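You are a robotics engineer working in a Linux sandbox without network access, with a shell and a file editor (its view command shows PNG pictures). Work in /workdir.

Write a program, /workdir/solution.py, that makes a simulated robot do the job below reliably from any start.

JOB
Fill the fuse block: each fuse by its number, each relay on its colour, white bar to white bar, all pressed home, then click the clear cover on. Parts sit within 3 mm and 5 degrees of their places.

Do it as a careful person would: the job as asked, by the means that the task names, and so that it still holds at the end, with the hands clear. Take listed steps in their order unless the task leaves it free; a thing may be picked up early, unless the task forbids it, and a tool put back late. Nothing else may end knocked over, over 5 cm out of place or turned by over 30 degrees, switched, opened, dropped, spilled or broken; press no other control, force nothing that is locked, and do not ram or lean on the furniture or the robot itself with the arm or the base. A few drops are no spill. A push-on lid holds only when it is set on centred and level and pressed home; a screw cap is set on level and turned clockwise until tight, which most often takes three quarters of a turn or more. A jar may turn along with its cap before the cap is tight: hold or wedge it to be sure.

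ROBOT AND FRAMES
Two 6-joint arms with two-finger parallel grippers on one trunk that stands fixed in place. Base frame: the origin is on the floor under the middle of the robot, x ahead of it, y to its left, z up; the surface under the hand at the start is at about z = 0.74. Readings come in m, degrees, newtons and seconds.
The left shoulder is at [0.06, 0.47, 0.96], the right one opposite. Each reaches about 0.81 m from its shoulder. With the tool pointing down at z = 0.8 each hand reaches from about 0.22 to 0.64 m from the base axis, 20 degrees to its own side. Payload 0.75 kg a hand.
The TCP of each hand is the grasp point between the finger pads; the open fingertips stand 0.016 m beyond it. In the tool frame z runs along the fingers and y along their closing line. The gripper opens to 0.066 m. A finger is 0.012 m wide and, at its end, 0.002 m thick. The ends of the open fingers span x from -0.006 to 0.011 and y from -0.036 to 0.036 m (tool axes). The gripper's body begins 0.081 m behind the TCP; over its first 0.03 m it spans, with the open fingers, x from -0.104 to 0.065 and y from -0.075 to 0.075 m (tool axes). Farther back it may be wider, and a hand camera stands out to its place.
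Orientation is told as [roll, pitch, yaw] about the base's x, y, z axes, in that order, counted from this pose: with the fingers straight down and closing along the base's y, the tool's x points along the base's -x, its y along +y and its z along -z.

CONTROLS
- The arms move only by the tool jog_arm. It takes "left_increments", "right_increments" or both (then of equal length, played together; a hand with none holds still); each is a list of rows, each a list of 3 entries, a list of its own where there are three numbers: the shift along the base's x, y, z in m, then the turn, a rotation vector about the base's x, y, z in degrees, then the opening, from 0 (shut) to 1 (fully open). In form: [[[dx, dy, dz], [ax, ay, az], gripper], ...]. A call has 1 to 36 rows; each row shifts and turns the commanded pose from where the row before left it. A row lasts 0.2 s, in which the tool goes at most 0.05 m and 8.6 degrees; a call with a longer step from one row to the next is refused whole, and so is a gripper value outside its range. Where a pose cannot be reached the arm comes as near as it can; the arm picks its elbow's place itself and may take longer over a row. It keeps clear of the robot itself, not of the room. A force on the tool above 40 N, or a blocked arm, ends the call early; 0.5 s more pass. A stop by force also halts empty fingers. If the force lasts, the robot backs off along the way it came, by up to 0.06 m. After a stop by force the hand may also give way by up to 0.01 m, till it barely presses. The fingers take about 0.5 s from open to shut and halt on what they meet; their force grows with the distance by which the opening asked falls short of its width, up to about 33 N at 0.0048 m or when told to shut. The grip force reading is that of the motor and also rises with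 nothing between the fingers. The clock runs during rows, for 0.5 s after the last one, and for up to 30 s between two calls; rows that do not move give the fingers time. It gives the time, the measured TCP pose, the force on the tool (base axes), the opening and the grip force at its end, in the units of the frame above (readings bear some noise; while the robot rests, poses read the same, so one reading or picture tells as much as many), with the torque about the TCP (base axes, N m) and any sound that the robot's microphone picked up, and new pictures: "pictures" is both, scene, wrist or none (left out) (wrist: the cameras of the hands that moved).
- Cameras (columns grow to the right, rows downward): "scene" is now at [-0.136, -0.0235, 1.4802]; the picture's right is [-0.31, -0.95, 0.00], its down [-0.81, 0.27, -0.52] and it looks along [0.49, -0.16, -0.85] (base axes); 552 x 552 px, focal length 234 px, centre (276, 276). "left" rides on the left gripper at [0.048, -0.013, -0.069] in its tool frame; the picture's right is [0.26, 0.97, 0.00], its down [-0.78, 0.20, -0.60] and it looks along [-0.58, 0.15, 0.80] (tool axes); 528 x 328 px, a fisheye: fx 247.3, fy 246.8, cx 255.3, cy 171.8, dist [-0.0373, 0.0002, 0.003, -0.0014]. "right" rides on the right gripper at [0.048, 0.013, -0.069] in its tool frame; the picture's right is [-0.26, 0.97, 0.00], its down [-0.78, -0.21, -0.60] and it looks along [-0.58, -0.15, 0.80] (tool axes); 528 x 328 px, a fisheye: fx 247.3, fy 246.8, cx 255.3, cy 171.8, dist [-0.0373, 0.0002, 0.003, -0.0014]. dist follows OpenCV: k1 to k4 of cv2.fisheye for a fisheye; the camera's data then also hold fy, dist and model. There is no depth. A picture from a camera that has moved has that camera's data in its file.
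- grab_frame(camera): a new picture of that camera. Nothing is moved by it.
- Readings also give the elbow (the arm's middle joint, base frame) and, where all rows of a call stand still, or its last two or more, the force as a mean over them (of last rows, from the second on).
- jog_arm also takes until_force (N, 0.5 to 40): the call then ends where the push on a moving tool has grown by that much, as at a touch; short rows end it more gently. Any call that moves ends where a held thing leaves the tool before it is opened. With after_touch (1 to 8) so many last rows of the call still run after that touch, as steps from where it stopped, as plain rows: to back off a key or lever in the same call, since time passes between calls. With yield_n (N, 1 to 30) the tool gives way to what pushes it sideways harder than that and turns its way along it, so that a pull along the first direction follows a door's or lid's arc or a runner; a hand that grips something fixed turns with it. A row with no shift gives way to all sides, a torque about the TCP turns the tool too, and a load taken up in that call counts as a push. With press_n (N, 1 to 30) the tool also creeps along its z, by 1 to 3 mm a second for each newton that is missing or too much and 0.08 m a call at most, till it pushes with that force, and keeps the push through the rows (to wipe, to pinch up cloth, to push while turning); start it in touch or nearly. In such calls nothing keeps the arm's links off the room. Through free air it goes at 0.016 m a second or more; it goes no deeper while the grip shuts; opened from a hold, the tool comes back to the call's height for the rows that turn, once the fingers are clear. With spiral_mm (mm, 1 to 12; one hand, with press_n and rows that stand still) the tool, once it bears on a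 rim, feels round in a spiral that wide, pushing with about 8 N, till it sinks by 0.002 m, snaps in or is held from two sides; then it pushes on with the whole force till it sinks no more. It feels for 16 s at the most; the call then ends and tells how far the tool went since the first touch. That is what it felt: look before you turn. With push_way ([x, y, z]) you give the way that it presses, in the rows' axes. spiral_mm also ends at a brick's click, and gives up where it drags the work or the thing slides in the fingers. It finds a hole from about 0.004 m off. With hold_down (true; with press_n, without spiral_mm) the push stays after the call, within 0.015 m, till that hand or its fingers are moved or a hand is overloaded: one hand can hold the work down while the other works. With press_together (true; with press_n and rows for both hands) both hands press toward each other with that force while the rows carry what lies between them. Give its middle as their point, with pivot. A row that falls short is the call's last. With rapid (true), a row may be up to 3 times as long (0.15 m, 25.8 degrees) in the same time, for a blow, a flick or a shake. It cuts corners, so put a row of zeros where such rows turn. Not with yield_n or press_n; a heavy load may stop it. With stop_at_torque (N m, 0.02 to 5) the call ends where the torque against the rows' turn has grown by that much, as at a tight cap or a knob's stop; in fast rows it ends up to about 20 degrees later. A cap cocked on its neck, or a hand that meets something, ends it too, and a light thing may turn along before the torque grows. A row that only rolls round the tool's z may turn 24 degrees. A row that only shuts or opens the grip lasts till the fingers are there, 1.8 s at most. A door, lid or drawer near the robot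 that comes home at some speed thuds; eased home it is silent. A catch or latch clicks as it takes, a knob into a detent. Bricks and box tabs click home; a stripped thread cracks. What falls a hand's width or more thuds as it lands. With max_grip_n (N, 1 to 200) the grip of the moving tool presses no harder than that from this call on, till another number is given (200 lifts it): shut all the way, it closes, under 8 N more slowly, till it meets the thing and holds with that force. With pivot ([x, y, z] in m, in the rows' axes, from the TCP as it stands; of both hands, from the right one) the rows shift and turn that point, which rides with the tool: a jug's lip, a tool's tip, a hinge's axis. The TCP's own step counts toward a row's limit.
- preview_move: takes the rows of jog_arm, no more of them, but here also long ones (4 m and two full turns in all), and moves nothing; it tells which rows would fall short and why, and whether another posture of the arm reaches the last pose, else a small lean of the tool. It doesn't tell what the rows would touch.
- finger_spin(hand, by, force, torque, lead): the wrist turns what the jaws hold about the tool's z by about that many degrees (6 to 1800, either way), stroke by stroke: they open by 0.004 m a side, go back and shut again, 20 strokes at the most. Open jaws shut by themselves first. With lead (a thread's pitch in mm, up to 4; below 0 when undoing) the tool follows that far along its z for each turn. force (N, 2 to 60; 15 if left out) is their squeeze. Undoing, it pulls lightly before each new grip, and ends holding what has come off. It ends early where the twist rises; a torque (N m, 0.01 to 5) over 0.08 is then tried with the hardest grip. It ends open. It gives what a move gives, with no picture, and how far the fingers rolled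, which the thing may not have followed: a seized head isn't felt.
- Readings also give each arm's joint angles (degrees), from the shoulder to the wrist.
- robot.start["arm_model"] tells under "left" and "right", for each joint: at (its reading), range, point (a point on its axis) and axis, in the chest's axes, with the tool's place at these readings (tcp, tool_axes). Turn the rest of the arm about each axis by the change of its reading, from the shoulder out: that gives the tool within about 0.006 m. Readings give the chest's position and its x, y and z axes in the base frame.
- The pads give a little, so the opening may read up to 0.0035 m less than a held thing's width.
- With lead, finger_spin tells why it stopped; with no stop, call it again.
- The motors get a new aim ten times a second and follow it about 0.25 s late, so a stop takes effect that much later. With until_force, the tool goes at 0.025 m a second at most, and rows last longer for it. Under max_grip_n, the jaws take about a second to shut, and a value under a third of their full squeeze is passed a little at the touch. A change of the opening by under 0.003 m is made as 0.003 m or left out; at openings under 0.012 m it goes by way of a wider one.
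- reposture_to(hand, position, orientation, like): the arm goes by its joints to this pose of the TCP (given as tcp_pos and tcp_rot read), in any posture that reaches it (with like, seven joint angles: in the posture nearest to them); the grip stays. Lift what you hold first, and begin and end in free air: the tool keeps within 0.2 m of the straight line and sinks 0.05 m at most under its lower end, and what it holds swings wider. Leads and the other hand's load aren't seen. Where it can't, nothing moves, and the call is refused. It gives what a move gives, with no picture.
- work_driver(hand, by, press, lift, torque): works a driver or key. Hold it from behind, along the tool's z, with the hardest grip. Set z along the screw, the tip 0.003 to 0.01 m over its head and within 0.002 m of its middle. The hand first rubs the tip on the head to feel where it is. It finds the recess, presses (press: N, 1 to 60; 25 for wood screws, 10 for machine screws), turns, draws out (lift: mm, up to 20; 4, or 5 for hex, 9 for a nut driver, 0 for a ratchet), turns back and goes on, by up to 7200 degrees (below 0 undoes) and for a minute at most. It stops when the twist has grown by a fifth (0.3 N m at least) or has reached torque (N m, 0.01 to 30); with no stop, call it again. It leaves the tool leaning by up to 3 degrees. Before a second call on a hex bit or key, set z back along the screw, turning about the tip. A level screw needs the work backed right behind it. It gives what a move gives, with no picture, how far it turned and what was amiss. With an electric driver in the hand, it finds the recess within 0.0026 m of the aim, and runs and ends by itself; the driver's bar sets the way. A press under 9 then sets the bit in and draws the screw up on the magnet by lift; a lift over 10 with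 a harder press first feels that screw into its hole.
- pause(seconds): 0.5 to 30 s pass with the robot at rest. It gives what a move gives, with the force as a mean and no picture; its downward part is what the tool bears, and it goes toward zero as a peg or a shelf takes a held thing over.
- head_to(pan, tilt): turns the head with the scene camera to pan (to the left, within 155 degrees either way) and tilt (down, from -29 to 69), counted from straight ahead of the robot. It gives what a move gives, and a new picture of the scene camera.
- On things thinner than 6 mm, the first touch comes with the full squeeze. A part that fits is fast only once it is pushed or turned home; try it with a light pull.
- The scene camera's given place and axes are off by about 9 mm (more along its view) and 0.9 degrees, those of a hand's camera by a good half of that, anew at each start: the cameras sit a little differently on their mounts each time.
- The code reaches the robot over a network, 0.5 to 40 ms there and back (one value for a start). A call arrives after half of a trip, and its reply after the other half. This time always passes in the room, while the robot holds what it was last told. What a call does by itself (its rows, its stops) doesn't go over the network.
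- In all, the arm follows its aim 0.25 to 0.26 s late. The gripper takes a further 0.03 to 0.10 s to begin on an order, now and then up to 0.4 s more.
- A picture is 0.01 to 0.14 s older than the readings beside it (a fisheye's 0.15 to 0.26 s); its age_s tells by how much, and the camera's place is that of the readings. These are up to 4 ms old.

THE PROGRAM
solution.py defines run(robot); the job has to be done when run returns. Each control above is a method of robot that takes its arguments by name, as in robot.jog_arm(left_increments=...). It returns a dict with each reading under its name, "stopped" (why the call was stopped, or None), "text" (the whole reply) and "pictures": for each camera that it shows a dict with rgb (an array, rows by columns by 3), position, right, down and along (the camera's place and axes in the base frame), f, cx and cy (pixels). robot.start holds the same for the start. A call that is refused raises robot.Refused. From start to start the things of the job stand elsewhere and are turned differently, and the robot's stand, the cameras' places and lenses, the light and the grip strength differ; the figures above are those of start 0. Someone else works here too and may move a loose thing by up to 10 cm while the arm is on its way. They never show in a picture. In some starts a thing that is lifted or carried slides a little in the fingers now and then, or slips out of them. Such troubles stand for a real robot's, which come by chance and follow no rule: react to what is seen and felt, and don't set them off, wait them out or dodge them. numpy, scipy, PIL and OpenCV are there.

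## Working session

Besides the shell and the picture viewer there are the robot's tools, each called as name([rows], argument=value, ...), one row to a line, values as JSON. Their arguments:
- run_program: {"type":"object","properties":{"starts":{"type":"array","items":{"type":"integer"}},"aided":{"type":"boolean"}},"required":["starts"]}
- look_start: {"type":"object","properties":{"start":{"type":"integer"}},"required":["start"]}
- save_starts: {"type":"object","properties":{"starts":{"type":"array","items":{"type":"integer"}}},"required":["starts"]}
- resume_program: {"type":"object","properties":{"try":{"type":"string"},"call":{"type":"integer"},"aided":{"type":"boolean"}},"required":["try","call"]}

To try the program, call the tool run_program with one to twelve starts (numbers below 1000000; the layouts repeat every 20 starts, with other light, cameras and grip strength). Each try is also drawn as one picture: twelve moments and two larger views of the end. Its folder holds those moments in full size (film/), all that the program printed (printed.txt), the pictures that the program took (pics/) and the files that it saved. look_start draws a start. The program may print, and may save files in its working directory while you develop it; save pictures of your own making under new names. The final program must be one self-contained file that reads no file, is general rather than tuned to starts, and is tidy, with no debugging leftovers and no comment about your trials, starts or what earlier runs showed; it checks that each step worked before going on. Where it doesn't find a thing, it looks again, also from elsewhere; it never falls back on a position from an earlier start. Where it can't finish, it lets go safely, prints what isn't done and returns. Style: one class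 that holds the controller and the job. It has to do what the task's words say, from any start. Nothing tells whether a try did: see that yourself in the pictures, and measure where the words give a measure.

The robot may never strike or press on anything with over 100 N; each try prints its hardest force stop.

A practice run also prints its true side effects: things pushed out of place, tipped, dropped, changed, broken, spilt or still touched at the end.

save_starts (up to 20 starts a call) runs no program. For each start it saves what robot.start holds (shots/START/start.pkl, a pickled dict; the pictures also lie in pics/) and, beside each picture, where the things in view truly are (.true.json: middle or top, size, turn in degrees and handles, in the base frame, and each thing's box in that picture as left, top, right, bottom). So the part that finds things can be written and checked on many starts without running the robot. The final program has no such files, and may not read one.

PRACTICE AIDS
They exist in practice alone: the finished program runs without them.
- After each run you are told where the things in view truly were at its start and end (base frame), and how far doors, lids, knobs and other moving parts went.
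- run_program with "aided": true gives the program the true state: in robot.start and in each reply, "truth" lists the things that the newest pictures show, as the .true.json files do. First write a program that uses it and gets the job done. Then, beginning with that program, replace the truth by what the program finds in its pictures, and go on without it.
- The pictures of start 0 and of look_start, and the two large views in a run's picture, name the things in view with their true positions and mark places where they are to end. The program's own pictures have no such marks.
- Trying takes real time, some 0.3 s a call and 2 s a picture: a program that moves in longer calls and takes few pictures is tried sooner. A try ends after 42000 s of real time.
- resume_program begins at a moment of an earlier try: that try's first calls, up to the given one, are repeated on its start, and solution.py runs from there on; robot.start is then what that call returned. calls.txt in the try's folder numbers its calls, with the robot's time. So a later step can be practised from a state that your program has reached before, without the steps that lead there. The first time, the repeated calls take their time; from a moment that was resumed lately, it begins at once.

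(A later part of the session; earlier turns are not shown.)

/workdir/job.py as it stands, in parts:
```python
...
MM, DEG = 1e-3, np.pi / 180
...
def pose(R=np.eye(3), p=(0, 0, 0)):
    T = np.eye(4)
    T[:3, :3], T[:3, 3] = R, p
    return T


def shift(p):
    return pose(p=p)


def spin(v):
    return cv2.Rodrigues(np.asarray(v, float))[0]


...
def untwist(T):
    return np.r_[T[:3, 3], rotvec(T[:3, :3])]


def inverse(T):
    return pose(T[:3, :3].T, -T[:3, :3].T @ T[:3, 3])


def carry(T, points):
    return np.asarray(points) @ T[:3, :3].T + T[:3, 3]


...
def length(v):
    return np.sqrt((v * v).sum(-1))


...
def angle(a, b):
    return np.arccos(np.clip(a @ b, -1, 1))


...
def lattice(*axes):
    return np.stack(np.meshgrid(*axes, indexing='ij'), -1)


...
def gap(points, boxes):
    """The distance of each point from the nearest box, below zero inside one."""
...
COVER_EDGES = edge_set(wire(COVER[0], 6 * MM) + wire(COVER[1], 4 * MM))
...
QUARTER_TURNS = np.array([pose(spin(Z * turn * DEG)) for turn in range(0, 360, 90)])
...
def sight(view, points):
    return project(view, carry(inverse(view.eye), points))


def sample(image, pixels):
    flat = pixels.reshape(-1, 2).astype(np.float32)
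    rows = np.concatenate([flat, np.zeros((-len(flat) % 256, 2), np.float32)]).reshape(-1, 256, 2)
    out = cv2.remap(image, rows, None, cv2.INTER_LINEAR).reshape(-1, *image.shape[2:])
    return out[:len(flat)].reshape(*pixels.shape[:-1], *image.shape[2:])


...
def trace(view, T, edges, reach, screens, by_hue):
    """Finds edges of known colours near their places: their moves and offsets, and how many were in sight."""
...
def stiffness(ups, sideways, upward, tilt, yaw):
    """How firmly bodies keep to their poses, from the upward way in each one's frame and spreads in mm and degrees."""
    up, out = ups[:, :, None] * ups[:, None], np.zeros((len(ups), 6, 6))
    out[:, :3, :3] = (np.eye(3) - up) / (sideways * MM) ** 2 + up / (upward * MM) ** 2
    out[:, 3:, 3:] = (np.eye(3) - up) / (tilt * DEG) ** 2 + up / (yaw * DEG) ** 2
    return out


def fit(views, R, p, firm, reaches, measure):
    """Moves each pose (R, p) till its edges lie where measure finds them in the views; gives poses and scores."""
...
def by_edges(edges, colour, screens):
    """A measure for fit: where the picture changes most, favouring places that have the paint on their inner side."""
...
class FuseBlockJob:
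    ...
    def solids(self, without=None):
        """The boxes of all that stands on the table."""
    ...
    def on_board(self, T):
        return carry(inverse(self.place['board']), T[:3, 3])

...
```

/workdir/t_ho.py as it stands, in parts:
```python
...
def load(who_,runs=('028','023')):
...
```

```bash
cd /workdir && sed -n 1,290p src/6_job.py
```

```text
    def inspect(self, part):
        """Finds a part anew in close views from several sides of its last known place."""
        centre, back, views = part.pose[:3, 3], inverse(self.place['board']), []
        hand = min(SIDE, key=lambda h: length(shoulder(h) - centre))
        (x, y, _), home = carry(back, centre) / MM, back[:3, :3] @ (shoulder(hand) - centre)
        for sides in ((-100, 0, 100), (160, 50, -50)):
            views += self.sweep({hand: [(x, y, np.arctan2(home[1], home[0]) / DEG + side, 28, 165) for side in sides]})
            self.find_parts(views, [part], centre)
            if part.pose is not None and part.lead > .1 and length(part.pose[:3, 3] - centre) < .04:
                return
        if part.pose is None:
            part.decoys.append(centre)
            raise RuntimeError(f'the {part.name} is not where it was')

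    def follow_block(self, views, sideways, least):
        """Corrects the block's place from views of it, if it has moved by no more than some millimetres."""
        self.loosen('block', sideways, .1, .7 * sideways)
        if self.calibrate(views, ['block'], (6, 4, 3, 2, 2))['block'] < least:
            self.surveyed = False
            raise RuntimeError('the fuse block is not where it was')

    def on_board(self, T):
        return carry(inverse(self.place['board']), T[:3, 3])

    # ------------------------------------------------------------------------------------------------------- planning

    def obstacles(self, part, centre):
        """What a hand may meet near a point; the fingertips may come right down to the board and the table."""
        return [b for b in moved(shift(-2 * MM * Z), self.floor()) + self.solids(part) if gap(centre, [b]) < .13]

    def strain(self, hand, T, width, obstacles):
        """How awkward a tool pose near things is; infinite where the hand does not fit or reach."""
        points = carry(T, hand_points(width))
        room, body = gap(points, obstacles), len(GRIPPER_BODY)
        room = min(room[:-body].min(), room[-body:].min() - 5 * MM)
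        if room < 1.2 * MM:
            return np.inf
        leeway = min(self.leeway(hand, at, hand_points(width)) for at in (T, T @ LAST_LOOK, shift(HOVER * Z) @ T))
        if leeway < 4 * DEG:
            return np.inf
        return (max(0, 3 - room / MM) + (leeway < 12 * DEG) + angle(-T[:3, 2], Z) / DEG / 25
                + max(0, -gap(points, moved(self.place['board'], [BEYOND])).min()) / .012)

    def grasps(self, part, hand, at, choices):
        """Those of some grasps that a hand can take on a part at a pose, with their openings and costs."""
        found, obstacles = [], self.obstacles(part, at[:3, 3])
        for grasp in choices:
            if -at[2, :3] @ grasp.tool[:3, 2] > np.cos(MOST_LEAN) and not (grasp.roll and at[2, 2] > .98):
                T = at @ grasp.tool
                again = sum(h == hand and length(untwist(inverse(T) @ F) * [50, 50, 50, 1, 1, 1]) < .5
                            for h, F in part.failed)
                for spare, cost in ((.013, 0),) if grasp.roll else ((.015, 0), (.009, .8), (.005, 2.8)):
                    cost += grasp.cost + 4 * again + self.strain(hand, T, grasp.size + spare, obstacles)
                    if cost < np.inf:
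                        found.append(Record(**{**vars(grasp), 'cost': cost}, hand=hand, opening=grasp.size + spare))
        return found

    def resting_places(self, part):
        """Free, flat places where the part could lie on its x face, best first."""
        board, shape, found = self.place['board'], SHAPE[part.kind], []
        ground, others = [TABLE, BOARD] + RACKS, moved(inverse(board), self.solids(part)[len(RACKS):])
        spots = lattice(range(-490, -100, 15), (-48, -24, -1, 24, 48), [0]).reshape(-1, 1, 3) * MM
        for yaw in range(0, 360, 30):
            R = spin(Z * yaw * DEG) @ spin(Y * 90 * DEG)
            body = CORNERS * shape.half
            under = spots + np.vstack([body, shape.pin_edges.at, body + CORNERS * 5 * MM, body + CORNERS * .018]) @ R.T
            level = np.max([np.where((np.abs(under - b.pose[:3, 3]) < b.half)[..., :2].all(-1),
                                     b.pose[2, 3] + b.half[2], -1) for b in ground], 0)
            under[..., 2] = level[:, :1] + shape.half[0]
            for spot, heights, room in zip(spots[:, 0], level, gap(under[:, :-8], others).min(1)):
                flat = np.ptp(heights[:8]) < MM and heights[:-8].max() < heights[0] + MM
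                if flat and room > .008 and (heights[0] < .01 or spot[1] < 0):
                    cost = 2 * (np.ptp(heights) > MM) + max(0, .035 - room) / .008 + length((spot + .41 * X) * [4, 16, 0])
                    T = board @ pose(R, spot + (heights[0] + shape.half[0]) * Z)
                    found.append(Record(pose=T, cost=cost + sum(4 * (length(T[:3, 3] - p) < .035) for p in self.bad_places)))
        return sorted(found, key=lambda place: place.cost)

    def plan_laying(self, part, hand, hold, places, anyhow=False):
        """The cost, the tool's pose and the part's pose at rest, for laying it where the left hand can take it."""
        best, shape = (np.inf, None, None), SHAPE[part.kind]
        opening = np.ptp(carry(hold, shape.points)[:, 1]) + .009
        for turn, fall in topples(part.kind, hold, anyhow):
            lean = angle((hold @ turn)[:3, 0], Z) - fall
            for place in places:
                if place.cost + (fall / 8 + lean / 25) / DEG + .3 >= best[0]:
                    break
                flat = place.pose @ inverse(turn)
                T = flat @ inverse(hold)
                T = pose(spin(unit(np.cross(T[:3, 2], -Z)) * fall), flat[:3, 3]) @ shift(-flat[:3, 3]) @ T
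                if joints(hand, T) is None:
                    continue
                lowest = min(carry(T @ hold, shape.points)[:, 2].min(),
                             carry(T, finger_points(opening, [0]))[..., 2].min() + MM)
                T = shift(Z * (flat[2, 3] - shape.half[0] - lowest + .5 * MM)) @ T
                cost = place.cost + fall / 8 / DEG + self.strain(hand, T, opening, self.obstacles(part, flat[:3, 3]))
                if cost < best[0] and (anyhow or any(g.cost < 7 for g in self.grasps(
                        part, 'left', place.pose, DIRECT_GRASPS[part.kind, 'left']))):
                    best = cost, T, flat
        return best

    def plan(self, part):
        """The best grasp on a part: one that leads on to its socket, or else one from which it can be laid down anew."""
        options = [g for hand in SIDE for g in self.grasps(part, hand, part.pose, DIRECT_GRASPS[part.kind, hand])]
        if min((g.cost for g in options), default=np.inf) > 8:
            places = self.resting_places(part)
            for hand in SIDE:
                ways = []
                for grasp in self.grasps(part, hand, part.pose, [g for g in GRASPS[part.kind] if g.serves != hand]):
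                    hold = between_pads(inverse(grasp.tool), SHAPE[part.kind].points)
                    ways += [(grasp.cost + fall / 8 / DEG, hold, grasp) for _, fall in topples(part.kind, hold)]
                for least, hold, grasp in sorted(ways, key=lambda way: way[0])[:16]:
                    if all(least + 5.5 < g.cost for g in options):
                        cost = grasp.cost + 5 + self.plan_laying(part, hand, hold, places)[0]
                        options.append(Record(**{**vars(grasp), 'cost': cost}))
        return min((g for g in options if g.cost < np.inf), key=lambda g: g.cost + 2 * (g.hand == 'left'), default=None)

    def plan_drag(self, part):
        """A hand, the pose at which its fingertips rest on a part, and a way to more room or off a prop; or None."""
        shape, centre = SHAPE[part.kind], part.pose[:3, 3]
        obstacles, outline = self.obstacles(part, centre), carry(part.pose, np.vstack([shape.edges.at, shape.points]))
        k, best = (np.abs(part.pose[2, :3]) / shape.half).argmax(), (np.inf, None)
        top, slope = centre + Z * shape.half[k] / abs(part.pose[2, k]), part.pose[:3, k] * np.sign(part.pose[2, k])
        touches = [(hand, pose(R, top - R @ (TIP - np.sign(R[2, 0].round(2)) * 5 * MM * X)))
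                   for hand in SIDE for yaw in range(0, 360, 30) for lean in (-30, 0, 30)
                   for R in [spin(Z * yaw * DEG) @ spin(Y * lean * DEG) @ DOWN]]
        touches = sorted(((self.strain(hand, T, DRAG_WIDTH, obstacles), hand, T) for hand, T in touches),
                         key=lambda touch: touch[0])
        for yaw, far in lattice(range(0, 360, 15), (.04, .065)).reshape(-1, 2):
            way = self.place['board'][:3, :3] @ spin(Z * yaw * DEG) @ X * far
            room = min(gap(outline + t * way, obstacles).min() for t in (.15, .3, .5, .75, 1))
            if room < min(gap(outline, obstacles).min(), 0) - MM or gap(centre + way, self.floor()) > .03:
                continue
            ease = min((g.cost for hand in SIDE
                        for g in self.grasps(part, hand, shift(way) @ part.pose, GRASPS[part.kind][::5])), default=20)
            for cost, hand, T in touches[:6]:
                cost += ease - room / MM + 20 * far - 40 * slope @ unit(way)
                cost += self.strain(hand, shift(way) @ T, DRAG_WIDTH, obstacles)
                if cost < best[0]:
                    best = cost, (hand, T, way)
        return best[1]

    # ------------------------------------------------------------------------------------------------------- handling

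    def take(self, hand, T, size, bite):
        """Brings the open fingers from a little way back to a pose and shuts them on a thing of some size."""
        opening, near = OPEN * self.grip[hand], T @ shift(-(bite + 4 * MM) * Z)
        self.glide(hand, T @ shift(-HOVER * Z))
        self.glide(hand, near)
        self.settle(hand, near, 1.2 * MM)
        trouble = 'the fingers met something on their way'
        if self.feed(hand, T, T[:3, 2]) < 4 * MM:
            self.fingers(hand, 0)
            if self.grips(hand, size):
                return
            trouble = 'the fingers did not shut on the right thing'
            self.fingers(hand, opening)
        self.glide(hand, T @ shift(-HOVER * Z))
        raise RuntimeError(trouble)

    def grips(self, hand, size):
        return -3.7 * MM < self.width(hand) - size < 1.5 * MM

    def note_hold(self, hand, part, size, direct, views):
        """Notes how a hand holds a part that it has just seen in some views."""
        shape = SHAPE[part.kind]
        self.held[hand] = Record(part=part, size=size, direct=direct, points=shape.points, boxes=shape.boxes, tries=0,
                                 hold=between_pads(inverse(self.tool(hand)) @ part.pose, shape.points),
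                                 bars=bar_evidence(views, part.pose) + [.15, 0, 0, 0])

    def check_grip(self, hand):
        held = self.held[hand]
        if held and not self.grips(hand, held.size):
            self.held[hand], self.surveyed = None, False
            raise RuntimeError(f'the {held.part.name if held.part else "cover"} has slipped from the {hand} hand')

    def check_hold(self, hand, bar=False):
        """Looks where the part lies between the fingers now, and if asked where its bar is; gives the view."""
        held, view = self.held[hand], self.look(hand)
        self.check_grip(hand)
        tool = view.eye @ inverse(self.mount[hand])
        T, score = refit([view], held.part, tool @ held.hold, tool[:3, 1], (1.2, .3, .3, .5), [])
        if score > .48:
            held.hold = inverse(tool) @ T
        held.bars += bar * bar_evidence([view], tool @ held.hold)
        return view

    def drag(self, part, hand, T, way):
        """Rests the fingertips on a part and draws it a little way over the ground."""
        self.park(OTHER[hand])
        self.grip[hand] = DRAG_WIDTH / OPEN
        self.travel(hand, T @ shift(-HOVER * Z))
        self.glide(hand, shift(4 * MM * Z) @ T)
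        self.settle(hand, shift(4 * MM * Z) @ T, 1.2 * MM)
        for far in (0, *np.arange(0, length(way) + 8 * MM, 7 * MM)):
            self.bear(hand, shift(unit(way) * far) @ T, 6)
            gone = (self.tool(hand) - T)[:3, 3] * [1, 1, 0]
            if length(unit(way) * far - gone) > .017:
                break
        self.glide(hand, shift(HOVER * Z) @ self.tool(hand))
        part.pose = shift(gone) @ part.pose

    def lift(self, hand):
        """Lifts what the fingers have just shut on; a part that is wedged in a rack is wiggled out."""
        start = self.tool(hand)
        for _ in range(5):
            if self.feed(hand, shift(Z * (self.tool(hand)[2, 3] - start[2, 3] + .013)) @ start, Z) < 4 * MM:
                return self.glide(hand, shift(HOVER * Z) @ start, step=6 * MM)
            self.surveyed = self.held[hand].direct = False
            self.bear(hand, start, -20, WIGGLE)
        self.bear(hand, start, 0)
        self.release(hand)
        raise RuntimeError('the part is stuck')

    def pick(self, part, grasp):
        hand, T = grasp.hand, part.pose @ grasp.tool
        self.park(OTHER[hand])
        self.grip[hand] = grasp.opening / OPEN
        part.failed.append((hand, T))
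        self.travel(hand, T @ LAST_LOOK)
        views = [self.look(hand)]
        seen, score = refit(views, part, part.pose, Z, (2, .3, .5, 3), self.solids(part))
        if score < .3:
            raise RuntimeError(f'the {part.name} is not where it was')
        part.pose = seen
        self.take(hand, seen @ grasp.tool, grasp.size, grasp.bite)
        self.note_hold(hand, part, grasp.size, grasp.serves == hand, views)
        off = inverse(self.socket(part)) @ seen
        if self.held[hand].direct and length(off[:2, 3]) < 3 * MM and off[2, 3] < 8 * MM and off[2, 2] > .98:
            self.seat_part(hand, shift(-off[2, 3] * Z) @ self.tool(hand), again=True)
        else:
            self.lift(hand)
            part.pose = None
            self.check_hold(hand, bar=True)
            part.failed.pop()

    def release(self, hand):
        """Opens the fingers a little and draws them back."""
        self.fingers(hand, self.held[hand].size + .008)
        self.held[hand] = None
        self.glide(hand, self.tool(hand) @ shift(-HOVER * Z), step=6 * MM)

    def put_down(self, hand, T):
        self.glide(hand, shift(8 * MM * Z) @ T)
        self.settle(hand, shift(8 * MM * Z) @ T, 2 * MM)
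        self.feed(hand, T, -Z)
        self.release(hand)

    def lay(self, hand):
        """Lays the part in a hand flat at a free place, if may be where the left hand can take it from the side."""
        held, part = self.held[hand], self.held[hand].part
        self.park(OTHER[hand])
        places = self.resting_places(part)
        for look in (True, False):
            _, T, flat = self.plan_laying(part, hand, held.hold, places)
            if T is None:
                _, T, flat = self.plan_laying(part, hand, held.hold, places, anyhow=True)
            if T is None:
                raise RuntimeError(f'there is no place to lay the {part.name} down')
            self.bad_places.append(flat[:3, 3])
            self.travel(hand, shift(.035 * Z) @ T)
            self.bad_places.pop()
            if look:
                before = held.hold
                self.check_hold(hand)
                if length(untwist(inverse(before) @ held.hold) * [1, 1, 1, .025, .025, .025]) < 2 * MM:
                    break
        self.bad_places.append(flat[:3, 3])
        self.put_down(hand, T)
        self.bad_places.pop()
        part.pose = flat

    def hand_over(self):
        """The right hand takes the part from the top while the left holds it from the side."""
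        held, part = self.held['left'], self.held['left'].part
        half = SHAPE[part.kind].half
        self.check_hold('left', bar=True)
        turn = max(QUARTER_TURNS, key=lambda t: (held.hold @ t)[2, 0])
        meeting = MEETING @ inverse(turn)
        self.travel('left', meeting @ inverse(held.hold))
        self.check_hold('left')
        part.pose = self.tool('left') @ held.hold
        grasp, size = turn @ FROM_THE_TOP, 2 * half @ np.abs(turn[:3, 0])
        self.grip['right'] = (size + .013) / OPEN
        try:
            self.travel('right', part.pose @ grasp @ shift(-2 * HOVER * Z))
            views = []
            for aside in ((.045, 0), (-.015, -.035), (-.008, 0)):
                self.glide('right', part.pose @ grasp @ shift([*aside, -HOVER]))
                views.append(self.look('right'))
            part.pose, score = refit(views, part, part.pose, meeting[:3, :3] @ turn[:3, 1], (3, 3, .7, 1), [], True)
```

```bash
cd /workdir && sed -n 291,546p src/6_job.py; cat src/7_end.py; cat trial.py; cat exp_drop.py; cat t_cv.py
```

```text
            if score < .35:
                raise RuntimeError(f'the right hand does not see the {part.name}')
            self.take('right', part.pose @ grasp, size, half[2])
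            self.note_hold('right', part, size, True, views)
            self.fingers('left', held.size + .016)
            self.held['left'] = None
        finally:
            part.pose = None
            self.glide('right', self.tool('right') @ shift(-1.5 * HOVER * Z))
        self.park('left')

    def bear(self, hand, home, force, swings=()):
        """Presses straight down over a pose, through the joints' give, while the wrist goes through some swings.

        Gives the tool's height over that pose, and whether something clicked.
        """
        T = shift(Z * (self.tool(hand)[2, 3] - home[2, 3])) @ home
        q = self.solve(hand, T)
        screws, way = chain(hand, q)[1], (self.solve(hand, shift(-np.copysign(.01, force) * Z) @ T) - q) / (.1 * DEG)
        q = q - self.offset[hand] - force * (screws[:3] + np.cross(screws[3:].T, T[:3, 3]).T)[2] / JOINT_STIFFNESS
        self.send(hand, [self.lead(hand, q + swing, way) for swing in [0, *swings, 0]], still=1)
        heard = ' '.join(line for line in self.reply['text'].split('\n') if 'heard' in line)
        return self.tool(hand)[2, 3] - home[2, 3], 'snap' in heard or 'click' in heard

    def feel_in(self, hand, home, depth):
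        """Sets the held thing on the rim of its place, some depth above home, and feels round till it sinks in.

        Gives whether it went in, and whether it has clicked already. A thing that has slid down in the fingers touches
        early and may be in although the hand is still high; only its click tells that.
        """
        T = shift(Z * (depth + 3 * MM)) @ home
        early = self.feed(hand, T, -Z)
        if early < 1.5 * MM:
            self.settle(hand, T, .8 * MM)
            self.glide(hand, shift(Z * (depth - MM)) @ home, step=1.5 * MM)
        if early < .01:
            presses = [(6, ()), (11, ())] + [p for size in (3.5, 5, 6.5) for p in ((6, size * SPIRAL), (11, ()))]
            for force, swings in presses + [(22, ()), (32, ())]:
                height, clicked = self.bear(hand, home, force, swings)
                if clicked or height < depth - 4.5 * MM and force < 20:
                    return True, clicked
        self.glide(hand, shift(Z * (depth + .04)) @ home, step=6 * MM)
        return False, False

    def press_home(self, hand, home, clicked, again):
        """Presses ever harder till the held thing clicks, then lets it go; gives whether it is home.

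        A thing that is pressed again may have clicked before: it is home if it is right down under a firm push.
        """
        for force in (14, 18, 23, 28, 34, 42):
            if not clicked:
                height, clicked = self.bear(hand, home, force)
                if height < -6 * MM and not clicked:
                    self.surveyed = False
                    raise RuntimeError('there is no socket under the hand')
                clicked = clicked or again and force > 40 and height < 1.5 * MM
        self.bear(hand, home, 20)
        self.bear(hand, home, 0)
        self.release(hand)
        return clicked

    def seat(self, held):
        """The tool's pose with the held thing at home; all but a relay go in either way round."""
        home = self.socket(held.part) if held.part else self.place['block'] @ shift(COVER_SEAT * Z)
        turns = [QUARTER_TURNS[held.bars.argmax()]] if held.part and held.part.kind == 'relay' else QUARTER_TURNS[::2]
        return min((home @ inverse(held.hold @ turn) for turn in turns), key=lambda T: abs(self.solve('right', T)[5]))

    def seat_part(self, hand, home, clicked=False, again=False):
        part = self.held[hand].part
        part.pose = None
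        part.seated = self.press_home(hand, home, clicked, again)
        part.checked, part.pose = part.seated and again, self.socket(part)
        if not part.seated:
            part.failed.append((None, None))
            raise RuntimeError(f'the {part.name} did not click home')

    def insert(self):
        """Feels the part in the right hand into its socket and presses it home."""
        hand, held = 'right', self.held['right']
        part, pins = held.part, SHAPE[held.part.kind].pin_length
        self.park('left')
        self.travel(hand, shift(Z * (pins + .04)) @ self.seat(held))
        self.follow_block([self.check_hold(hand)], .7, .18)
        self.glide(hand, shift(Z * (pins + .01)) @ self.seat(held))
        self.follow_block([self.check_hold(hand)], .5, 0)
        entered, clicked = self.feel_in(hand, self.seat(held), pins)
        if not entered:
            held.bars[held.bars.argmax()] -= .4
            raise RuntimeError(f'the {part.name} did not find its socket')
        self.seat_part(hand, self.seat(held), clicked)

    def check_seats(self):
        """Looks whether every part sits level and right down in its socket."""
        views = self.sweep({'right': BLOCK_LOOKS}, self.on_board(self.place['block']))
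        self.follow_block(views, 1, .2)
        for part in self.parts:
            if not part.checked:
                T, score = refit(views, part, self.socket(part), Z, (1, 3, 2, 2), self.solids(part)[len(RACKS):])
                off = untwist(inverse(self.socket(part)) @ T)
                part.seated = part.checked = score > .4 and length(off[:3]) < 2.2 * MM and length(off[3:]) < 4 * DEG
                if not part.seated:
                    print(f'The {part.name} does not look seated.')
                    part.failed.append((None, None))

    def fit_cover(self, views, T, axis, spreads, reaches):
        R, p, score = fit(views, T[None, :3, :3], T[None, :3, 3], stiffness(axis @ T[None, :3, :3], *spreads), reaches,
                          by_edges(COVER_EDGES, None, self.solids()))
        return pose(R[0], p[0]), score[0]

    def find_cover(self):
        """Looks for the cover on the board beside the block, then on the block and further afield."""
        best, least = None, .42
        for x, y in ((.24, 0), self.on_board(self.place['block'])[:2], (.24, .12)):
            views = self.sweep({'right': COVER_LOOKS}, np.array([x, y, COVER_HEIGHT]))
            for level in (0, -.012, .02, .034, .052):
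                rough = scan_cover(views, self.place['board'] @ shift([x, y, COVER_HEIGHT + level]), .24)
                T, score = self.fit_cover(views, rough, Z, (4, 5, 6, 3) if level > 0 else (4, .3, .2, 3),
                                          (6, 5, 4, 3, 2, 2))
                beside = length(T[:2, 3] - self.place['block'][:2, 3]) > .1
                if beside == (level <= 0) and score - .06 * (level > 0) > least:
                    best, least = T, score
            if best is not None:
                return best
        raise RuntimeError('the cover is not found')

    def close_cover(self):
        """Takes the cover by its handle and clicks it onto the block."""
        hand, size, cover = 'right', 2 * COVER[1].half[1], self.find_cover()
        grasp = min((gripping(-Z, side * Y, 3 * MM * Z) for side in (-1, 1)),
                    key=lambda g: abs(self.solve(hand, cover @ g)[5]))
        self.grip[hand] = (size + .02) / OPEN
        self.travel(hand, cover @ grasp @ LAST_LOOK)
        cover, score = self.fit_cover([self.look(hand)], cover, Z, (1.5, .2, .1, 1), (5, 4, 3, 2, 2))
        if score < .25:
            raise RuntimeError('the cover is not where it was')
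        self.take(hand, cover @ grasp, size, .013)
        points = carry(COVER[0].pose, CORNERS * COVER[0].half)
        held = self.held[hand] = Record(part=None, size=size, boxes=COVER, points=points, origin=self.tool(hand),
                                        hold=between_pads(inverse(self.tool(hand)) @ cover, points))
        off = untwist(inverse(self.seat(held)) @ self.tool(hand))
        again, clicked = length(off[:2]) < 4 * MM and abs(off[2]) < 8 * MM, False
        if not again:
            self.travel(hand, shift(.05 * Z) @ self.seat(held))
            view = self.look(hand)
            self.check_grip(hand)
            tool = view.eye @ inverse(self.mount[hand])
            T, score = self.fit_cover([view], tool @ held.hold, tool[:3, 1], (1.5, .3, .3, 3), (8, 6, 4, 3, 2))
            if score > .42:
                held.hold = inverse(tool) @ T
            entered, clicked = self.feel_in(hand, self.seat(held), .014)
            if not entered:
                self.surveyed = False
                raise RuntimeError('the cover did not go over the block')
        if not self.press_home(hand, self.seat(held), clicked, again):
            raise RuntimeError('the cover did not click home')
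        home = self.place['block'] @ shift(COVER_SEAT * Z)
        views = self.sweep({hand: COVER_LOOKS}, self.on_board(home))
        T, score = self.fit_cover(views, home, Z, (1.5, 1.5, .7, .7), (6, 5, 4, 3, 2, 2))
        off = untwist(inverse(home) @ T)
        self.covered = again or score > .35 and length(off[:3]) < 4 * MM and length(off[3:]) < 3 * DEG
        if not self.covered:
            raise RuntimeError('the cover does not look seated')

    def put_away(self, hand):
        """Lays down the part in a hand, or puts the cover back where it stood."""
        if self.held[hand].part:
            self.lay(hand)
        else:
            self.travel(hand, shift(.02 * Z) @ self.held[hand].origin)
            self.put_down(hand, self.held[hand].origin)

    # --------------------------------------------------------------------------------------------------------- the job

    def go_on_with(self, hand):
        """Takes what a hand holds one stage nearer to its socket."""
        held = self.held[hand]
        held.tries += 1
        if held.tries > 3:
            held.part.failed.append((None, None))
        if not held.direct or held.tries > 3:
            self.lay(hand)
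        elif hand == 'left':
            self.hand_over()
        else:
            self.insert()

    def fetch(self, part):
        if part.failed or part.pose[2, 2] < .999:
            self.inspect(part)
        grasp = self.plan(part)
        drag = (grasp is None or grasp.cost > 9 and len(part.failed) % 3 == 2) and self.plan_drag(part)
        if grasp and not drag:
            return self.pick(part, grasp)
        part.failed.append((None, None))
        if not drag:
            raise RuntimeError(f'the {part.name} cannot be grasped as it lies')
        self.drag(part, *drag)

    def step(self):
        """Does what comes next."""
        for hand in SIDE:
            self.check_grip(hand)
        hand = next((hand for hand in SIDE if self.held[hand]), None)
        left = sorted((part for part in self.parts if not part.seated), key=lambda part: len(part.failed) // 2)
        known = [part for part in left if part.pose is not None]
        if hand and not self.held[hand].part:
            self.put_away(hand)
        elif not self.surveyed:
            self.survey()
        elif hand:
            self.go_on_with(hand)
        elif known:
            self.fetch(known[0])
        elif left:
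            self.surveyed = False
            raise RuntimeError('not found: ' + ', '.join(part.name for part in left))
        elif not all(part.checked for part in self.parts):
            self.check_seats()
        else:
            self.close_cover()

    def recover(self):
        """Lifts both hands clear and makes their aims known again."""
        for hand in SIDE:
            rise = self.lift_to_safety(hand, self.tool(hand))[2, 3] - self.tool(hand)[2, 3]
            if rise > 0:
                with suppress(RuntimeError):
                    self.send(hand, [shift(Z * (rise + .005)) @ self.aim[hand]])
            self.reposture(hand, self.told(hand))

    def attempt(self, action, *arguments):
        """Runs an action, and frees the arms if it fails; gives whether it worked."""
        try:
            action(*arguments)
            return True
        except (RuntimeError, self.robot.Refused) as trouble:
            print(f'Setback: {trouble}.')
            self.setbacks += 1
            if action != self.recover:
                self.attempt(self.recover)
            return False

    def run(self):
        for hand in SIDE:
            self.attempt(self.reposture, hand, PARKED[hand])
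        for _ in range(MOST_STEPS):
            if self.covered or self.setbacks >= MOST_SETBACKS:
                break
            self.attempt(self.step)
        for hand in SIDE:
            for action in (self.put_away, self.put_away, self.release):
                if self.held[hand]:
                    self.attempt(action, hand)
            self.attempt(self.park, hand)
        undone = [part.name for part in self.parts if not part.seated] if self.parts else ['fuses and relays']
        print('The block is filled and covered.' if self.covered else 'Not in place: ' + ', '.join(undone + ['cover']))


def run(robot):
    FuseBlockJob(robot).run()
"""Dev wrapper round the job: logs, pickles the state before each step, saves overlay crops."""
import sys,pickle,time,os,traceback
import job as J
from job import *
from dev import *
from t_fit import show
LOG=None
def log(*a):
    global LOG
    if LOG is None: LOG=open('log.txt','w')
    print(*a,file=LOG,flush=True)
def d6(A,B):
    v=untwist(inverse(A)@B); return '%s %s'%(np.round(v[:3]/MM,1),np.round(v[3:]/DEG,1))
class LogSpy(Spy):
    def __getattr__(s,name):
        def call(**kw):
            r=getattr(s._r,name)(**kw); s.n+=1; pickle.dump((name,kw,{k:v for k,v in r.items() if k not in('pictures','truth')}),s.f); s.f.flush()
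            if r.get('truth'): s.truth=r['truth']
            odd=[l for l in r.get('text','').split('\n') if l.strip() and not l.startswith(PLAIN) and 'picture' not in l[:40]]
            odd=[l for l in odd if 'heard: snap' not in l]
            if odd: log('   [%d]'%s.n,' | '.join(odd)[:260])
            return r
        return call
    truth=[]
_refit=J.refit
CUR=None
def refit(views,part,T,axis,spreads,screens,wide=False):
    view=views[-1]; U,sc=_refit(views,part,T,axis,spreads,screens,wide); n=CUR.robot.n; who=sys._getframe(1).f_code.co_name
    log('   refit',n,who,'sc %.2f'%sc,d6(T,U),CUR.true_of(part,U),'was',CUR.true_of(part,T)[4:].replace('tilt','t'))
    os.makedirs('crops',exist_ok=True); im=show(view,part.kind,U,200,.034); cv2.putText(im,'%d %s %.2f'%(n,who[:7],sc),(2,12),0,.45,(255,255,255)); cv2.imwrite('crops/%04d.png'%n,im)
    pickle.dump(([Record(**{**vars(v),'maps':{}}) for v in views],part,T,axis,spreads,screens,who,[t for k,t in true_parts(CUR.robot.truth) if k==part.name]),open('crops/%04d.pkl'%n,'wb'))
    return U,sc
J.refit=refit
class Trial(FuseBlockJob):
    stop_after=999
    def true_of(s,part,T):
        c=carry(T,[0,0,-SHAPE[part.kind].pin_length/2]); ts=[t for n,t in true_parts(s.robot.truth) if n==part.name]
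        if not ts: return ''
        t=min(ts,key=lambda t:length(c-t['centre'])); return 'err %s tilt %.0f/%d'%(np.round((c-t['centre'])/MM,1),np.arccos(min(1,T[2,2]))/DEG,t['tilt'])
    def step(s):
        global CUR; CUR=s
        s.nsteps=getattr(s,'nsteps',0)+1
        if not hasattr(s,'basin'): s.basin=BASIN_ABOUT
        if s.nsteps>s.stop_after: s.setbacks=999; return
        r=s.robot; s.robot=None; pickle.dump(s,open('st_%04d.pkl'%r.n,'wb')); s.robot=r
        try: super().step()
        except Exception as e: log('!!',r.n,repr(e)); raise
    def plan(s,part):
        from t_plan import describe
        g=super().plan(part); log('  plan',part.name,np.round(part.pose[:3,3]/MM),'lead %.2f'%part.lead,s.true_of(part,part.pose),'NONE' if g is None else '%s %s c%.1f lean%.0f sz%.0f+%.0f roll%d bite%.0f'%(g.hand[0],'direct' if g.serves==g.hand else 'LAY',g.cost,angle(-(part.pose@g.tool)[:3,2],Z)/DEG,g.size*1000,(g.opening-g.size)*1000,g.roll,g.bite*1000)); return g
    def take(s,hand,T,size,bite):
        try: super().take(hand,T,size,bite)
        finally: log('   take',s.robot.n,d6(T,s.tool(hand)),'w %.1f'%(s.width(hand)/MM),'F',s.force(hand))
    def force(s,hand): return np.array(s.reply[hand+'_contact_force'])
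    def follow_block(s,views,*a):
        view=views[0]; B=s.place['block']; e=view.eye; super().follow_block(views,*a); log('   block',d6(inverse(e)@B,inverse(view.eye)@s.place['block']),'share %.2f'%s.share['block'])
    def calibrate(s,*a,**k):
        s.share=super().calibrate(*a,**k); return s.share
    def feed(s,hand,T,way):
        n=s.robot.n; r=super().feed(hand,T,way); log('   feed',s.robot.n,'n%d'%(s.robot.n-n),d6(T,s.tool(hand))); return r
    def find_parts(s,views,missing,around=None):
        super().find_parts(views,missing,around)
        for p in missing: log('   found',p.name,'NONE' if p.pose is None else '%s lead %.2f %s'%(np.round(p.pose[:3,3]/MM),p.lead,s.true_of(p,p.pose)))
        os.makedirs('finds',exist_ok=True); pickle.dump(([Record(**{**vars(v),'maps':{}}) for v in views],[p.number for p in missing],around,s.robot.truth),open('finds/%04d.pkl'%s.robot.n,'wb'))
    def bear(s,hand,home,force,circle=()):
        r=super().bear(hand,home,force,circle); H=s.held[hand].hold if s.held[hand] else np.eye(4); v=untwist(s.tool(hand)@inverse(home)); p=(s.tool(hand)@H)[:3,3]-(home@H)[:3,3]
        log('   bear',s.robot.n,force,'%.1f'%(np.abs(circle).max()*220) if len(circle) else '',np.round(p/MM,1),np.round(v[3:]/DEG,1),'F',np.round(s.force(hand)),'CLICK' if r[1] else ''); return r
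    def feel_in(s,hand,home,depth):
        h=s.held[hand]
        if h.part and h.part.kind=='relay': log('   bars',np.round(h.bars*100))
        return super().feel_in(hand,home,depth)
    def fit_cover(s,views,T,*a):
        U,sc=super().fit_cover(views,T,*a); t=[t for t in s.robot.truth if 'cover' in t['name']]; n=s.robot.n
        log('   cover',n,'sc %.2f'%sc,d6(T,U),'err %s yaw %.1f/%s'%(np.round((carry(U,[0,0,-.016])-t[0]['centre'])/MM,1),np.arctan2(U[1,0],U[0,0])/DEG,t[0]['yaw']) if t else '')
        os.makedirs('covers',exist_ok=True); pickle.dump(([Record(**{**vars(v),'maps':{}}) for v in views],T,U,a,s.solids()),open('covers/%04d.pkl'%n,'wb'))
        return U,sc
def _wrap(name):
    def f(s,*a,**k):
        log('%s %d t=%.0f'%(name,s.robot.n,s.reply.get('time',0)),*[x.name if hasattr(x,'name') else x for x in a if hasattr(x,'name') or isinstance(x,str)])
        return getattr(FuseBlockJob,name)(s,*a,**k)
    setattr(Trial,name,f)
for n in ('survey','inspect','pick','drag','examine','lay','hand_over','insert','check_seats','close_cover'):
    if hasattr(FuseBlockJob,n): _wrap(n)
def go(robot,state=None):
    spy=LogSpy(robot)
    try:
        if state:
            s=pickle.load(open('/workdir/runs/'+state,'rb')); s.robot=spy; spy.n=int(state[-8:-4]); s.reply=robot.start; s.nsteps=0; s.setbacks=0
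            keep=s.reposture; n=[2]
            def skip(h,T):
                n[0]-=1
                if n[0]<0: keep(h,T)
            s.reposture=skip; Trial.__getstate__=lambda s:{k:v for k,v in vars(s).items() if k!='reposture'}
        else: s=Trial(spy)
        s.run(); print('end t=%.0f calls %d cpu %.0f'%(s.reply['time'],spy.n,time.process_time()))
    except Exception: print(traceback.format_exc()[-900:])
"""dev: lets the cover go at places along its way, and saves views of it"""
from trial import *
import trial
def true_cover(s):
    t=[t for t in s.robot.truth if 'cover' in t['name']][0]; b=s.blk
    z=unit(np.array(t['handles'][0])-t['centre']); a=t['yaw']*DEG; h=np.array([np.cos(a),np.sin(a),0]); x=unit(h-Z*(h@z)/max(z[2],.2))
    return pose(np.c_[x,np.cross(z,x),z],np.array(t['centre'])+.016*z+b),t
def go(robot,state,fracs):
    spy=LogSpy(robot); s=pickle.load(open('/workdir/runs/'+state,'rb')); s.robot=spy; spy.n=int(state[-8:-4]); s.reply=robot.start; trial.CUR=s
    s.cover_astray=False; s.basin=BASIN_ABOUT; hand='right'; s.blk=np.zeros(3); os.makedirs('drops',exist_ok=True)
    try:
        cover=s.find_cover(); s.blk=(cover-true_cover(s)[0])[:3,3]; stand=cover
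        for k,(f,dyaw,dy) in enumerate(fracs):
            size=.014; opts=[(s.strain(hand,cover@g,.034,[])+abs(s.solve(hand,cover@g)[5]),g) for side in(-1,1) for g in [gripping(-Z,side*Y,3*MM*Z)]]
            c,g=min(opts,key=lambda o:o[0]); 
            if c==np.inf: print('unreachable'); break
            s.grip[hand]=.034/OPEN; s.travel(hand,cover@g@LAST_LOOK); s.take(hand,cover@g,size,.013); s.cover_astray=False
            pts=carry(COVER[0].pose,CORNERS*COVER[0].half); held=s.held[hand]=Record(part=None,size=size,boxes=COVER,points=pts,hold=between_pads(inverse(s.tool(hand))@cover,pts))
            end=s.lift_to_safety(hand,s.seat(held)); start=end.copy(); start[:2,3]=stand[:2,3]
            s.travel(hand,start)
            at=pose(spin(Z*dyaw*DEG)@end[:3,:3],start[:3,3]+(end-start)[:3,3]*f+[dy,0,0]); s.glide(hand,at,step=.02)
            way=unit((end-start)[:3,3]); s.grip[hand]=.03/OPEN; s.send(hand,[shift(way*.015)@s.aim[hand]],still=2); s.held[hand]=None; s.cover_astray=True
            views=[]
            for x,y in ((.22,0),(.11,0),(0,0)): views+=s.sweep({hand:COVER_LOOKS},np.array([x,y,COVER_HEIGHT]))
            T,t=true_cover(s); cover,sc=FuseBlockJob.fit_cover(s,views,T,Z,(2,2,3,2),(6,5,4,3,2,2))
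            print(k,f,dyaw,'tilt',t['tilt'],'rel',np.round(untwist(inverse(s.place['block'])@cover)/np.repeat([MM,DEG],3)),'sc %.2f'%sc,d6(T,cover))
            r=s.robot; s.robot=None; pickle.dump((s,[Record(**{**vars(v),'maps':{}}) for v in views],cover,t),open('drops/%d.pkl'%k,'wb')); s.robot=r
    except Exception: print(traceback.format_exc()[-500:])
import pickle,glob,trial,numpy as np,cv2,sys,time
from job import *
np.set_printoptions(suppress=True,precision=1,linewidth=160)
def edgels(views,frame,half,solids,cell=2*MM,c=.1):
    grid=carry(frame,lattice(*(np.arange(-h,h,cell) for h in half))).astype(np.float32)
    M,count=0,1
    for view in views:
        pixels=sight(view,grid); level=np.log(cv2.GaussianBlur(view.rgb.astype(np.float32),(0,0),.7).mean(-1)+15)
        g=np.stack(np.gradient(sample(level,pixels)),-1); clear=sample(cv2.erode(view.clear,np.ones((5,5))),pixels)
        g*=(clear/np.sqrt((g*g).sum(-1)+(c*.3)**2))[...,None]
        M,count=M+g[...,:,None]*g[...,None,:],count+clear
    M=M/count[...,None,None]
    tr=np.trace(M,axis1=-1,axis2=-2); use=tr>.35
    at,M,tr=grid[use],M[use],tr[use]; free=gap(at,solids)>4*MM
    at,M,tr=at[free],M[free],tr[free]
    w,v=np.linalg.eigh(M)
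    return at,v[:,:,0]@frame[:3,:3].T,w
if __name__=='__main__':
    ims=[]
    for k in (0,2,7):
        s,views,cover,t=pickle.load(open(f'runs/030_start141/drops/{k}.pkl','rb')); t0=time.time()
        frame=s.place['board']@shift([.11,0,.066])
        at,d,w=edgels(views,frame,(.24,.14,.06),s.solids())
        sc=w.sum(1)-6*w[:,0]
        P=carry(inverse(cover),at); E=COVER_EDGES
        from scipy.spatial import cKDTree
        dist,i=cKDTree(E.at).query(P); on=(dist<.004)&(np.abs((d@cover[:3,:3]*E.along[i]).sum(1))>.98)
        print(k,len(at),'%.1fs'%(time.time()-t0),[(th,(sc>th).sum(),(on&(sc>th)).sum()) for th in (.2,.3,.4,.5)])
        B=carry(inverse(frame),at); im=np.zeros((420+180,720,3),np.uint8)
        for j in np.argsort(sc)[-12000:]:
            col=np.abs(d[j]@frame[:3,:3])*255*min(1,sc[j]*1.8)
            cv2.circle(im,(int(360+B[j,0]*1500),int(210-B[j,1]*1500)),1,col.tolist(),-1); cv2.circle(im,(int(360+B[j,0]*1500),int(510-B[j,2]*1500)),1,col.tolist(),-1)
        ims.append(cv2.resize(im,(540,450),interpolation=cv2.INTER_AREA))
    cv2.imwrite('v/m.png',np.hstack(ims))
```

```bash
cd /workdir && cat > t_cv2.py <<'EOF'
import pickle,glob,trial,numpy as np,cv2,sys,time
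from job import *
np.set_printoptions(suppress=True,precision=1,linewidth=160)
def edge_cloud(views,frame,half,solids,most=6000):
    grid=carry(frame,lattice(*(np.arange(-h,h,2*MM) for h in half))).astype(np.float32)
    M,count=0,1
    for view in views:
        pixels=sight(view,grid); level=np.log(cv2.GaussianBlur(view.rgb.astype(np.float32),(0,0),.7).mean(-1)+15)
        g=np.stack(np.gradient(sample(level,pixels)),-1); clear=sample(cv2.erode(view.clear,np.ones((5,5))),pixels)
        g*=(clear/np.sqrt((g*g).sum(-1)+.03**2))[...,None]
        M,count=M+g[...,:,None]*g[...,None,:],count+clear
    M=M/count[...,None,None]
    use=np.trace(M,axis1=-1,axis2=-2)>.3
    at,M=grid[use],M[use]; free=gap(at,solids)>4*MM
    w,v=np.linalg.eigh(M[free]); best=np.argsort(6*w[:,0]-w.sum(1))[:most]
    return at[free][best],v[best,:,0]@frame[:3,:3].T
SECTION=np.array([-45.5,45.5,-7+16j,7+16j,-7,7,-45.5-48j,45.5-48j])*MM
SW=np.array([1,1,1,1,.5,.5,.5,.5])
def rough_covers(at,along,count=12):
    middle,cell,found=at.mean(0),2*MM,[]
    rolls=np.exp(1j*np.arange(-50,51,2)*DEG)
    for yaw,pitch in lattice(range(0,180,2),range(-48,49,3)).reshape(-1,2):
        R=spin(Z*yaw*DEG)@spin(Y*pitch*DEG); P=(at[np.abs(along@R[:,0])>.99]-middle)@R
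        if len(P)<40: continue
        k=np.clip(P[:,1:]/cell+128.5,0,255).astype(int)
        lines=np.bincount(k@[256,1],minlength=256**2).reshape(256,256).astype(np.float32)
        lines=np.sqrt(cv2.GaussianBlur(lines,(5,5),1))
        peaks=np.argwhere((lines==cv2.dilate(lines,np.ones((5,5))))&(lines>.5*lines.max()))@[1,1j]
        origins=peaks[:,None,None]-SECTION[:4]/cell*rolls[:,None]
        spots=origins[...,None]+SECTION/cell*rolls[:,None,None]
        score=sample(lines,np.stack([spots.imag,spots.real],-1))@SW
        i=np.unravel_index(score.argmax(),score.shape); o=(origins[i]-128-128j)*cell; roll=rolls[i[1]]
        found.append((score[i],pose(R@spin(X*np.angle(roll)),middle+R@[0,o.real,o.imag])))
    out=[]
    for score,T in sorted(found,key=lambda f:-f[0]):
        P,D=carry(inverse(T),at),np.abs(along@T[:3,:3]); xs=np.arange(-.3,.3,2*MM)[:,None]
        handle=P[(D[:,0]>.97)&(np.abs(P[:,1])<.011)&(np.abs(P[:,2]-.008)<.012),0]
        ends=P[(D[:,1]>.97)&(np.abs(P[:,1])<.046)&(np.abs(P[:,2])<.005),0]
        x=xs[(np.sqrt((np.abs(handle-xs)<.03).sum(1))+sum(np.sqrt((np.abs(ends-xs-e)<.003).sum(1)) for e in(-.0935,.0935))*.5).argmax(),0]
        T=T@shift(x*X)
        if all(length(untwist(inverse(T)@U)*[1,1,1,.08,.08,.08])>.009 for U in out): out.append(T)
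        if len(out)==count: break
    return np.array(out)
def err(A,B):
    return min((untwist(inverse(A)@B@q)/np.repeat([MM,DEG],3) for q in QUARTER_TURNS[::2]),key=lambda v:abs(v[5]))
def search(views,frame,half,solids,cover):
    t0=time.time(); at,along=edge_cloud(views,frame,half,solids); t1=time.time()
    Ts=rough_covers(at,along); t2=time.time(); R,p=Ts[:,:3,:3],Ts[:,:3,3]
    R2,p2,sc=fit(views,R,p,stiffness(R[:,2],6,5,5,3),(6,5,4,3,2,2),by_edges(COVER_EDGES,None,solids)); k=sc.argmax()
    E=np.array([err(cover,pose(a,b)) for a,b in zip(R2,p2)]); ok=np.abs(E).max(1)<4
    return 'k%d sc %.2f false %.2f nok %d'%(k,sc[k],sc[~ok].max() if (~ok).any() else 0,ok.sum()),err(cover,Ts[k]),E[k],'%.0f %.0f %.0f s'%(t1-t0,t2-t1,time.time()-t2)
if __name__=='__main__':
    for k in range(10):
        s,views,cover,t=pickle.load(open(f'runs/030_start141/drops/{k}.pkl','rb'))
        print(k,t['tilt'],*search(views,s.place['board']@shift([.11,0,.066]),(.24,.14,.06),s.solids(),cover),flush=True)
EOF
python3 t_cv2.py
```

```text
0 0 k2 sc 0.54 false 0.35 nok 2 [ 4.3  0.5  1.3  2.  -3.2 -1.8] [ 0.3 -0.  -0.   0.  -0.  -0. ] 6 0 1 s
1 19 k3 sc 0.61 false 0.22 nok 4 [-0.8  0.6 -0.6 -2.3 -4.1 -0.7] [-0.1 -0.  -0.   0.  -0.1 -0. ] 6 0 1 s
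2 20 k6 sc 0.57 false 0.23 nok 3 [ 1.3 -1.  -0.5 -0.3  4.4 -3.3] [ 0.  -0.  -0.1 -0.   0.1 -0.1] 6 0 1 s
3 15 k3 sc 0.59 false 0.23 nok 3 [-0.  -0.1 -0.6 -1.2  5.7 -0.9] [ 0.   0.  -0.1 -0.   0.1  0. ] 6 0 1 s
4 18 k3 sc 0.58 false 0.23 nok 1 [ 0.2 -0.5 -0.4  3.7  3.2 -1.1] [ 0.  0. -0. -0.  0.  0.] 6 0 1 s
5 13 k9 sc 0.57 false 0.24 nok 2 [-0.6  0.5  0.8  0.8 -4.2  1.2] [-0.   0.1  0.1 -0.2 -0.   0. ] 6 0 1 s
6 14 k1 sc 0.56 false 0.24 nok 2 [-0.4 -0.9 -0.5  2.   2.1 -0.4] [ 0.   0.1 -0.  -0.2  0.   0. ] 6 0 1 s
7 37 k2 sc 0.61 false 0.23 nok 1 [ 0.9  0.3 -1.   0.5  0.8  0.4] [ 0.  0. -0.  0.  0.  0.] 6 0 1 s
8 28 k9 sc 0.26 false 0.26 nok 0 [227.5  -1.5  77.6 -52.1 -30.8  19.7] [227.   -0.9  78.8 -50.  -29.9  20.3] 6 0 1 s
9 106 k0 sc 0.23 false 0.23 nok 0 [ -6.7  64.3 128.2 -40.9 123.5  50.9] [  -7.4   65.4  128.1 -124.5  -41.   -48.9] 6 0 1 s
```

```bash
cd /workdir && cat > t_cv3.py <<'EOF'
from t_cv2 import *
import os
from scipy.spatial import cKDTree
C=[]
for k in range(10):
    s,views,cover,t=pickle.load(open(f'runs/030_start141/drops/{k}.pkl','rb'))
    fn=f'/tmp/cl{k}.pkl'
    if not os.path.exists(fn): pickle.dump(edge_cloud(views,s.place['board']@shift([.11,0,.066]),(.24,.14,.06),s.solids(),40000),open(fn,'wb'))
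    at,along=pickle.load(open(fn,'rb'))
    P=carry(inverse(cover),at); E=COVER_EDGES; dist,i=cKDTree(E.at).query(P); dd=np.abs((along@cover[:3,:3]*E.along[i]).sum(1))
    on=(dist<.004)&(dd>.95)
    print(k,len(at),'board',np.round(s.on_board(cover)/MM),[(n,on[:n].sum()) for n in (500,1000,2000,6000)],'dir err',np.percentile(np.arccos(np.minimum(dd[:3000][on[:3000]],1))/DEG,[50,80]))
    if k in (1,8):
        for T in rough_covers(at[:6000],along[:6000],8): print('    ',err(cover,T))
EOF
python3 t_cv3.py
```

```text
0 40000 board [206.   1.  47.] [(500, np.int64(161)), (1000, np.int64(206)), (2000, np.int64(252)), (6000, np.int64(373))] dir err [4.4 9.5]
1 40000 board [159.  13.  75.] [(500, np.int64(148)), (1000, np.int64(239)), (2000, np.int64(387)), (6000, np.int64(682))] dir err [4.1 7.4]
     [ 0.3 -0.2  0.3 -0.9  1.9  1.3]
     [ 103.4 -146.5   36.1  -29.   -16.9  -11.4]
     [ 100.9 -143.5   41.9  -31.4  -20.2  -10.6]
     [-0.8  0.6 -0.6 -2.3 -4.1 -0.7]
     [ 2.  -0.1  1.9  1.   8.   1.1]
     [ 100.5 -150.4   31.9  -28.1  -12.9  -14.4]
     [ -28.1 -114.6  -18.8   33.5  -22.2    4.1]
     [   3.2 -132.2    4.9  -29.9   -9.8  -13.7]
2 40000 board [135.  32.  80.] [(500, np.int64(156)), (1000, np.int64(251)), (2000, np.int64(390)), (6000, np.int64(723))] dir err [4.8 8.5]
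3 40000 board [100.  24.  71.] [(500, np.int64(100)), (1000, np.int64(170)), (2000, np.int64(278)), (6000, np.int64(572))] dir err [ 5.1 10.3]
4 40000 board [76. 11. 76.] [(500, np.int64(35)), (1000, np.int64(83)), (2000, np.int64(203)), (6000, np.int64(477))] dir err [5.5 9.6]
5 40000 board [62. 10. 77.] [(500, np.int64(73)), (1000, np.int64(118)), (2000, np.int64(247)), (6000, np.int64(563))] dir err [4.8 9.5]
6 40000 board [36. 10. 83.] [(500, np.int64(55)), (1000, np.int64(116)), (2000, np.int64(228)), (6000, np.int64(498))] dir err [4.6 8.4]
7 40000 board [129. -13.  71.] [(500, np.int64(75)), (1000, np.int64(124)), (2000, np.int64(211)), (6000, np.int64(431))] dir err [4.9 7.8]
8 40000 board [ 71. -19.  89.] [(500, np.int64(94)), (1000, np.int64(125)), (2000, np.int64(169)), (6000, np.int64(314))] dir err [6.4 9.7]
     [227.   -1.8  75.6 -51.2 -24.   16.4]
     [222.5  -8.4  74.7 -46.7 -23.1  13.1]
     [203.4 -16.2  69.9 -49.1 -20.3  12.9]
     [231.7  18.2  81.   23.5  -5.8  20.3]
     [219.3  13.5  78.2  22.1  -7.2  18.5]
     [224.5  10.2  71.9  26.3 -12.8  25.6]
     [219.3  -4.5  74.5 -52.  -17.7  14.8]
     [221.2   4.1  72.6 -11.5  -9.8  23.2]
9 40000 board [175. -31.  45.] [(500, np.int64(12)), (1000, np.int64(40)), (2000, np.int64(81)), (6000, np.int64(232))] dir err [5.4 8. ]
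```

```bash
cd /workdir && cat > t_cv4.py <<'EOF'
from t_cv2 import *
ims=[]
for k in (0,4,8):
    s,views,cover,t=pickle.load(open(f'runs/030_start141/drops/{k}.pkl','rb')); at,d=pickle.load(open(f'/tmp/cl{k}.pkl','rb'))
    frame=s.place['board']@shift([.11,0,.066]); B=carry(inverse(frame),at); im=np.zeros((420+180,720,3),np.uint8)
    for j in range(3000)[::-1]:
        col=np.abs(d[j]@frame[:3,:3])*255
        cv2.circle(im,(int(360+B[j,0]*1500),int(210-B[j,1]*1500)),1,col.tolist(),-1); cv2.circle(im,(int(360+B[j,0]*1500),int(510-B[j,2]*1500)),1,col.tolist(),-1)
    for q in carry(inverse(frame)@cover,COVER_EDGES.at):
        im[int(210-q[1]*1500),int(360+q[0]*1500)]=255; im[min(599,int(510-q[2]*1500)),int(360+q[0]*1500)]=255
    ims.append(cv2.resize(im,(600,500),interpolation=cv2.INTER_AREA))
cv2.imwrite('v/m.png',np.hstack(ims))
s,views,cover,t=pickle.load(open(f'runs/030_start141/drops/8.pkl','rb'))
cv2.imwrite('v/n.png',np.vstack([np.hstack([v.rgb[:,:,::-1] for v in views[i:i+3]]) for i in (4,8)]))
EOF
python3 t_cv4.py
```

```text
(no output)
```

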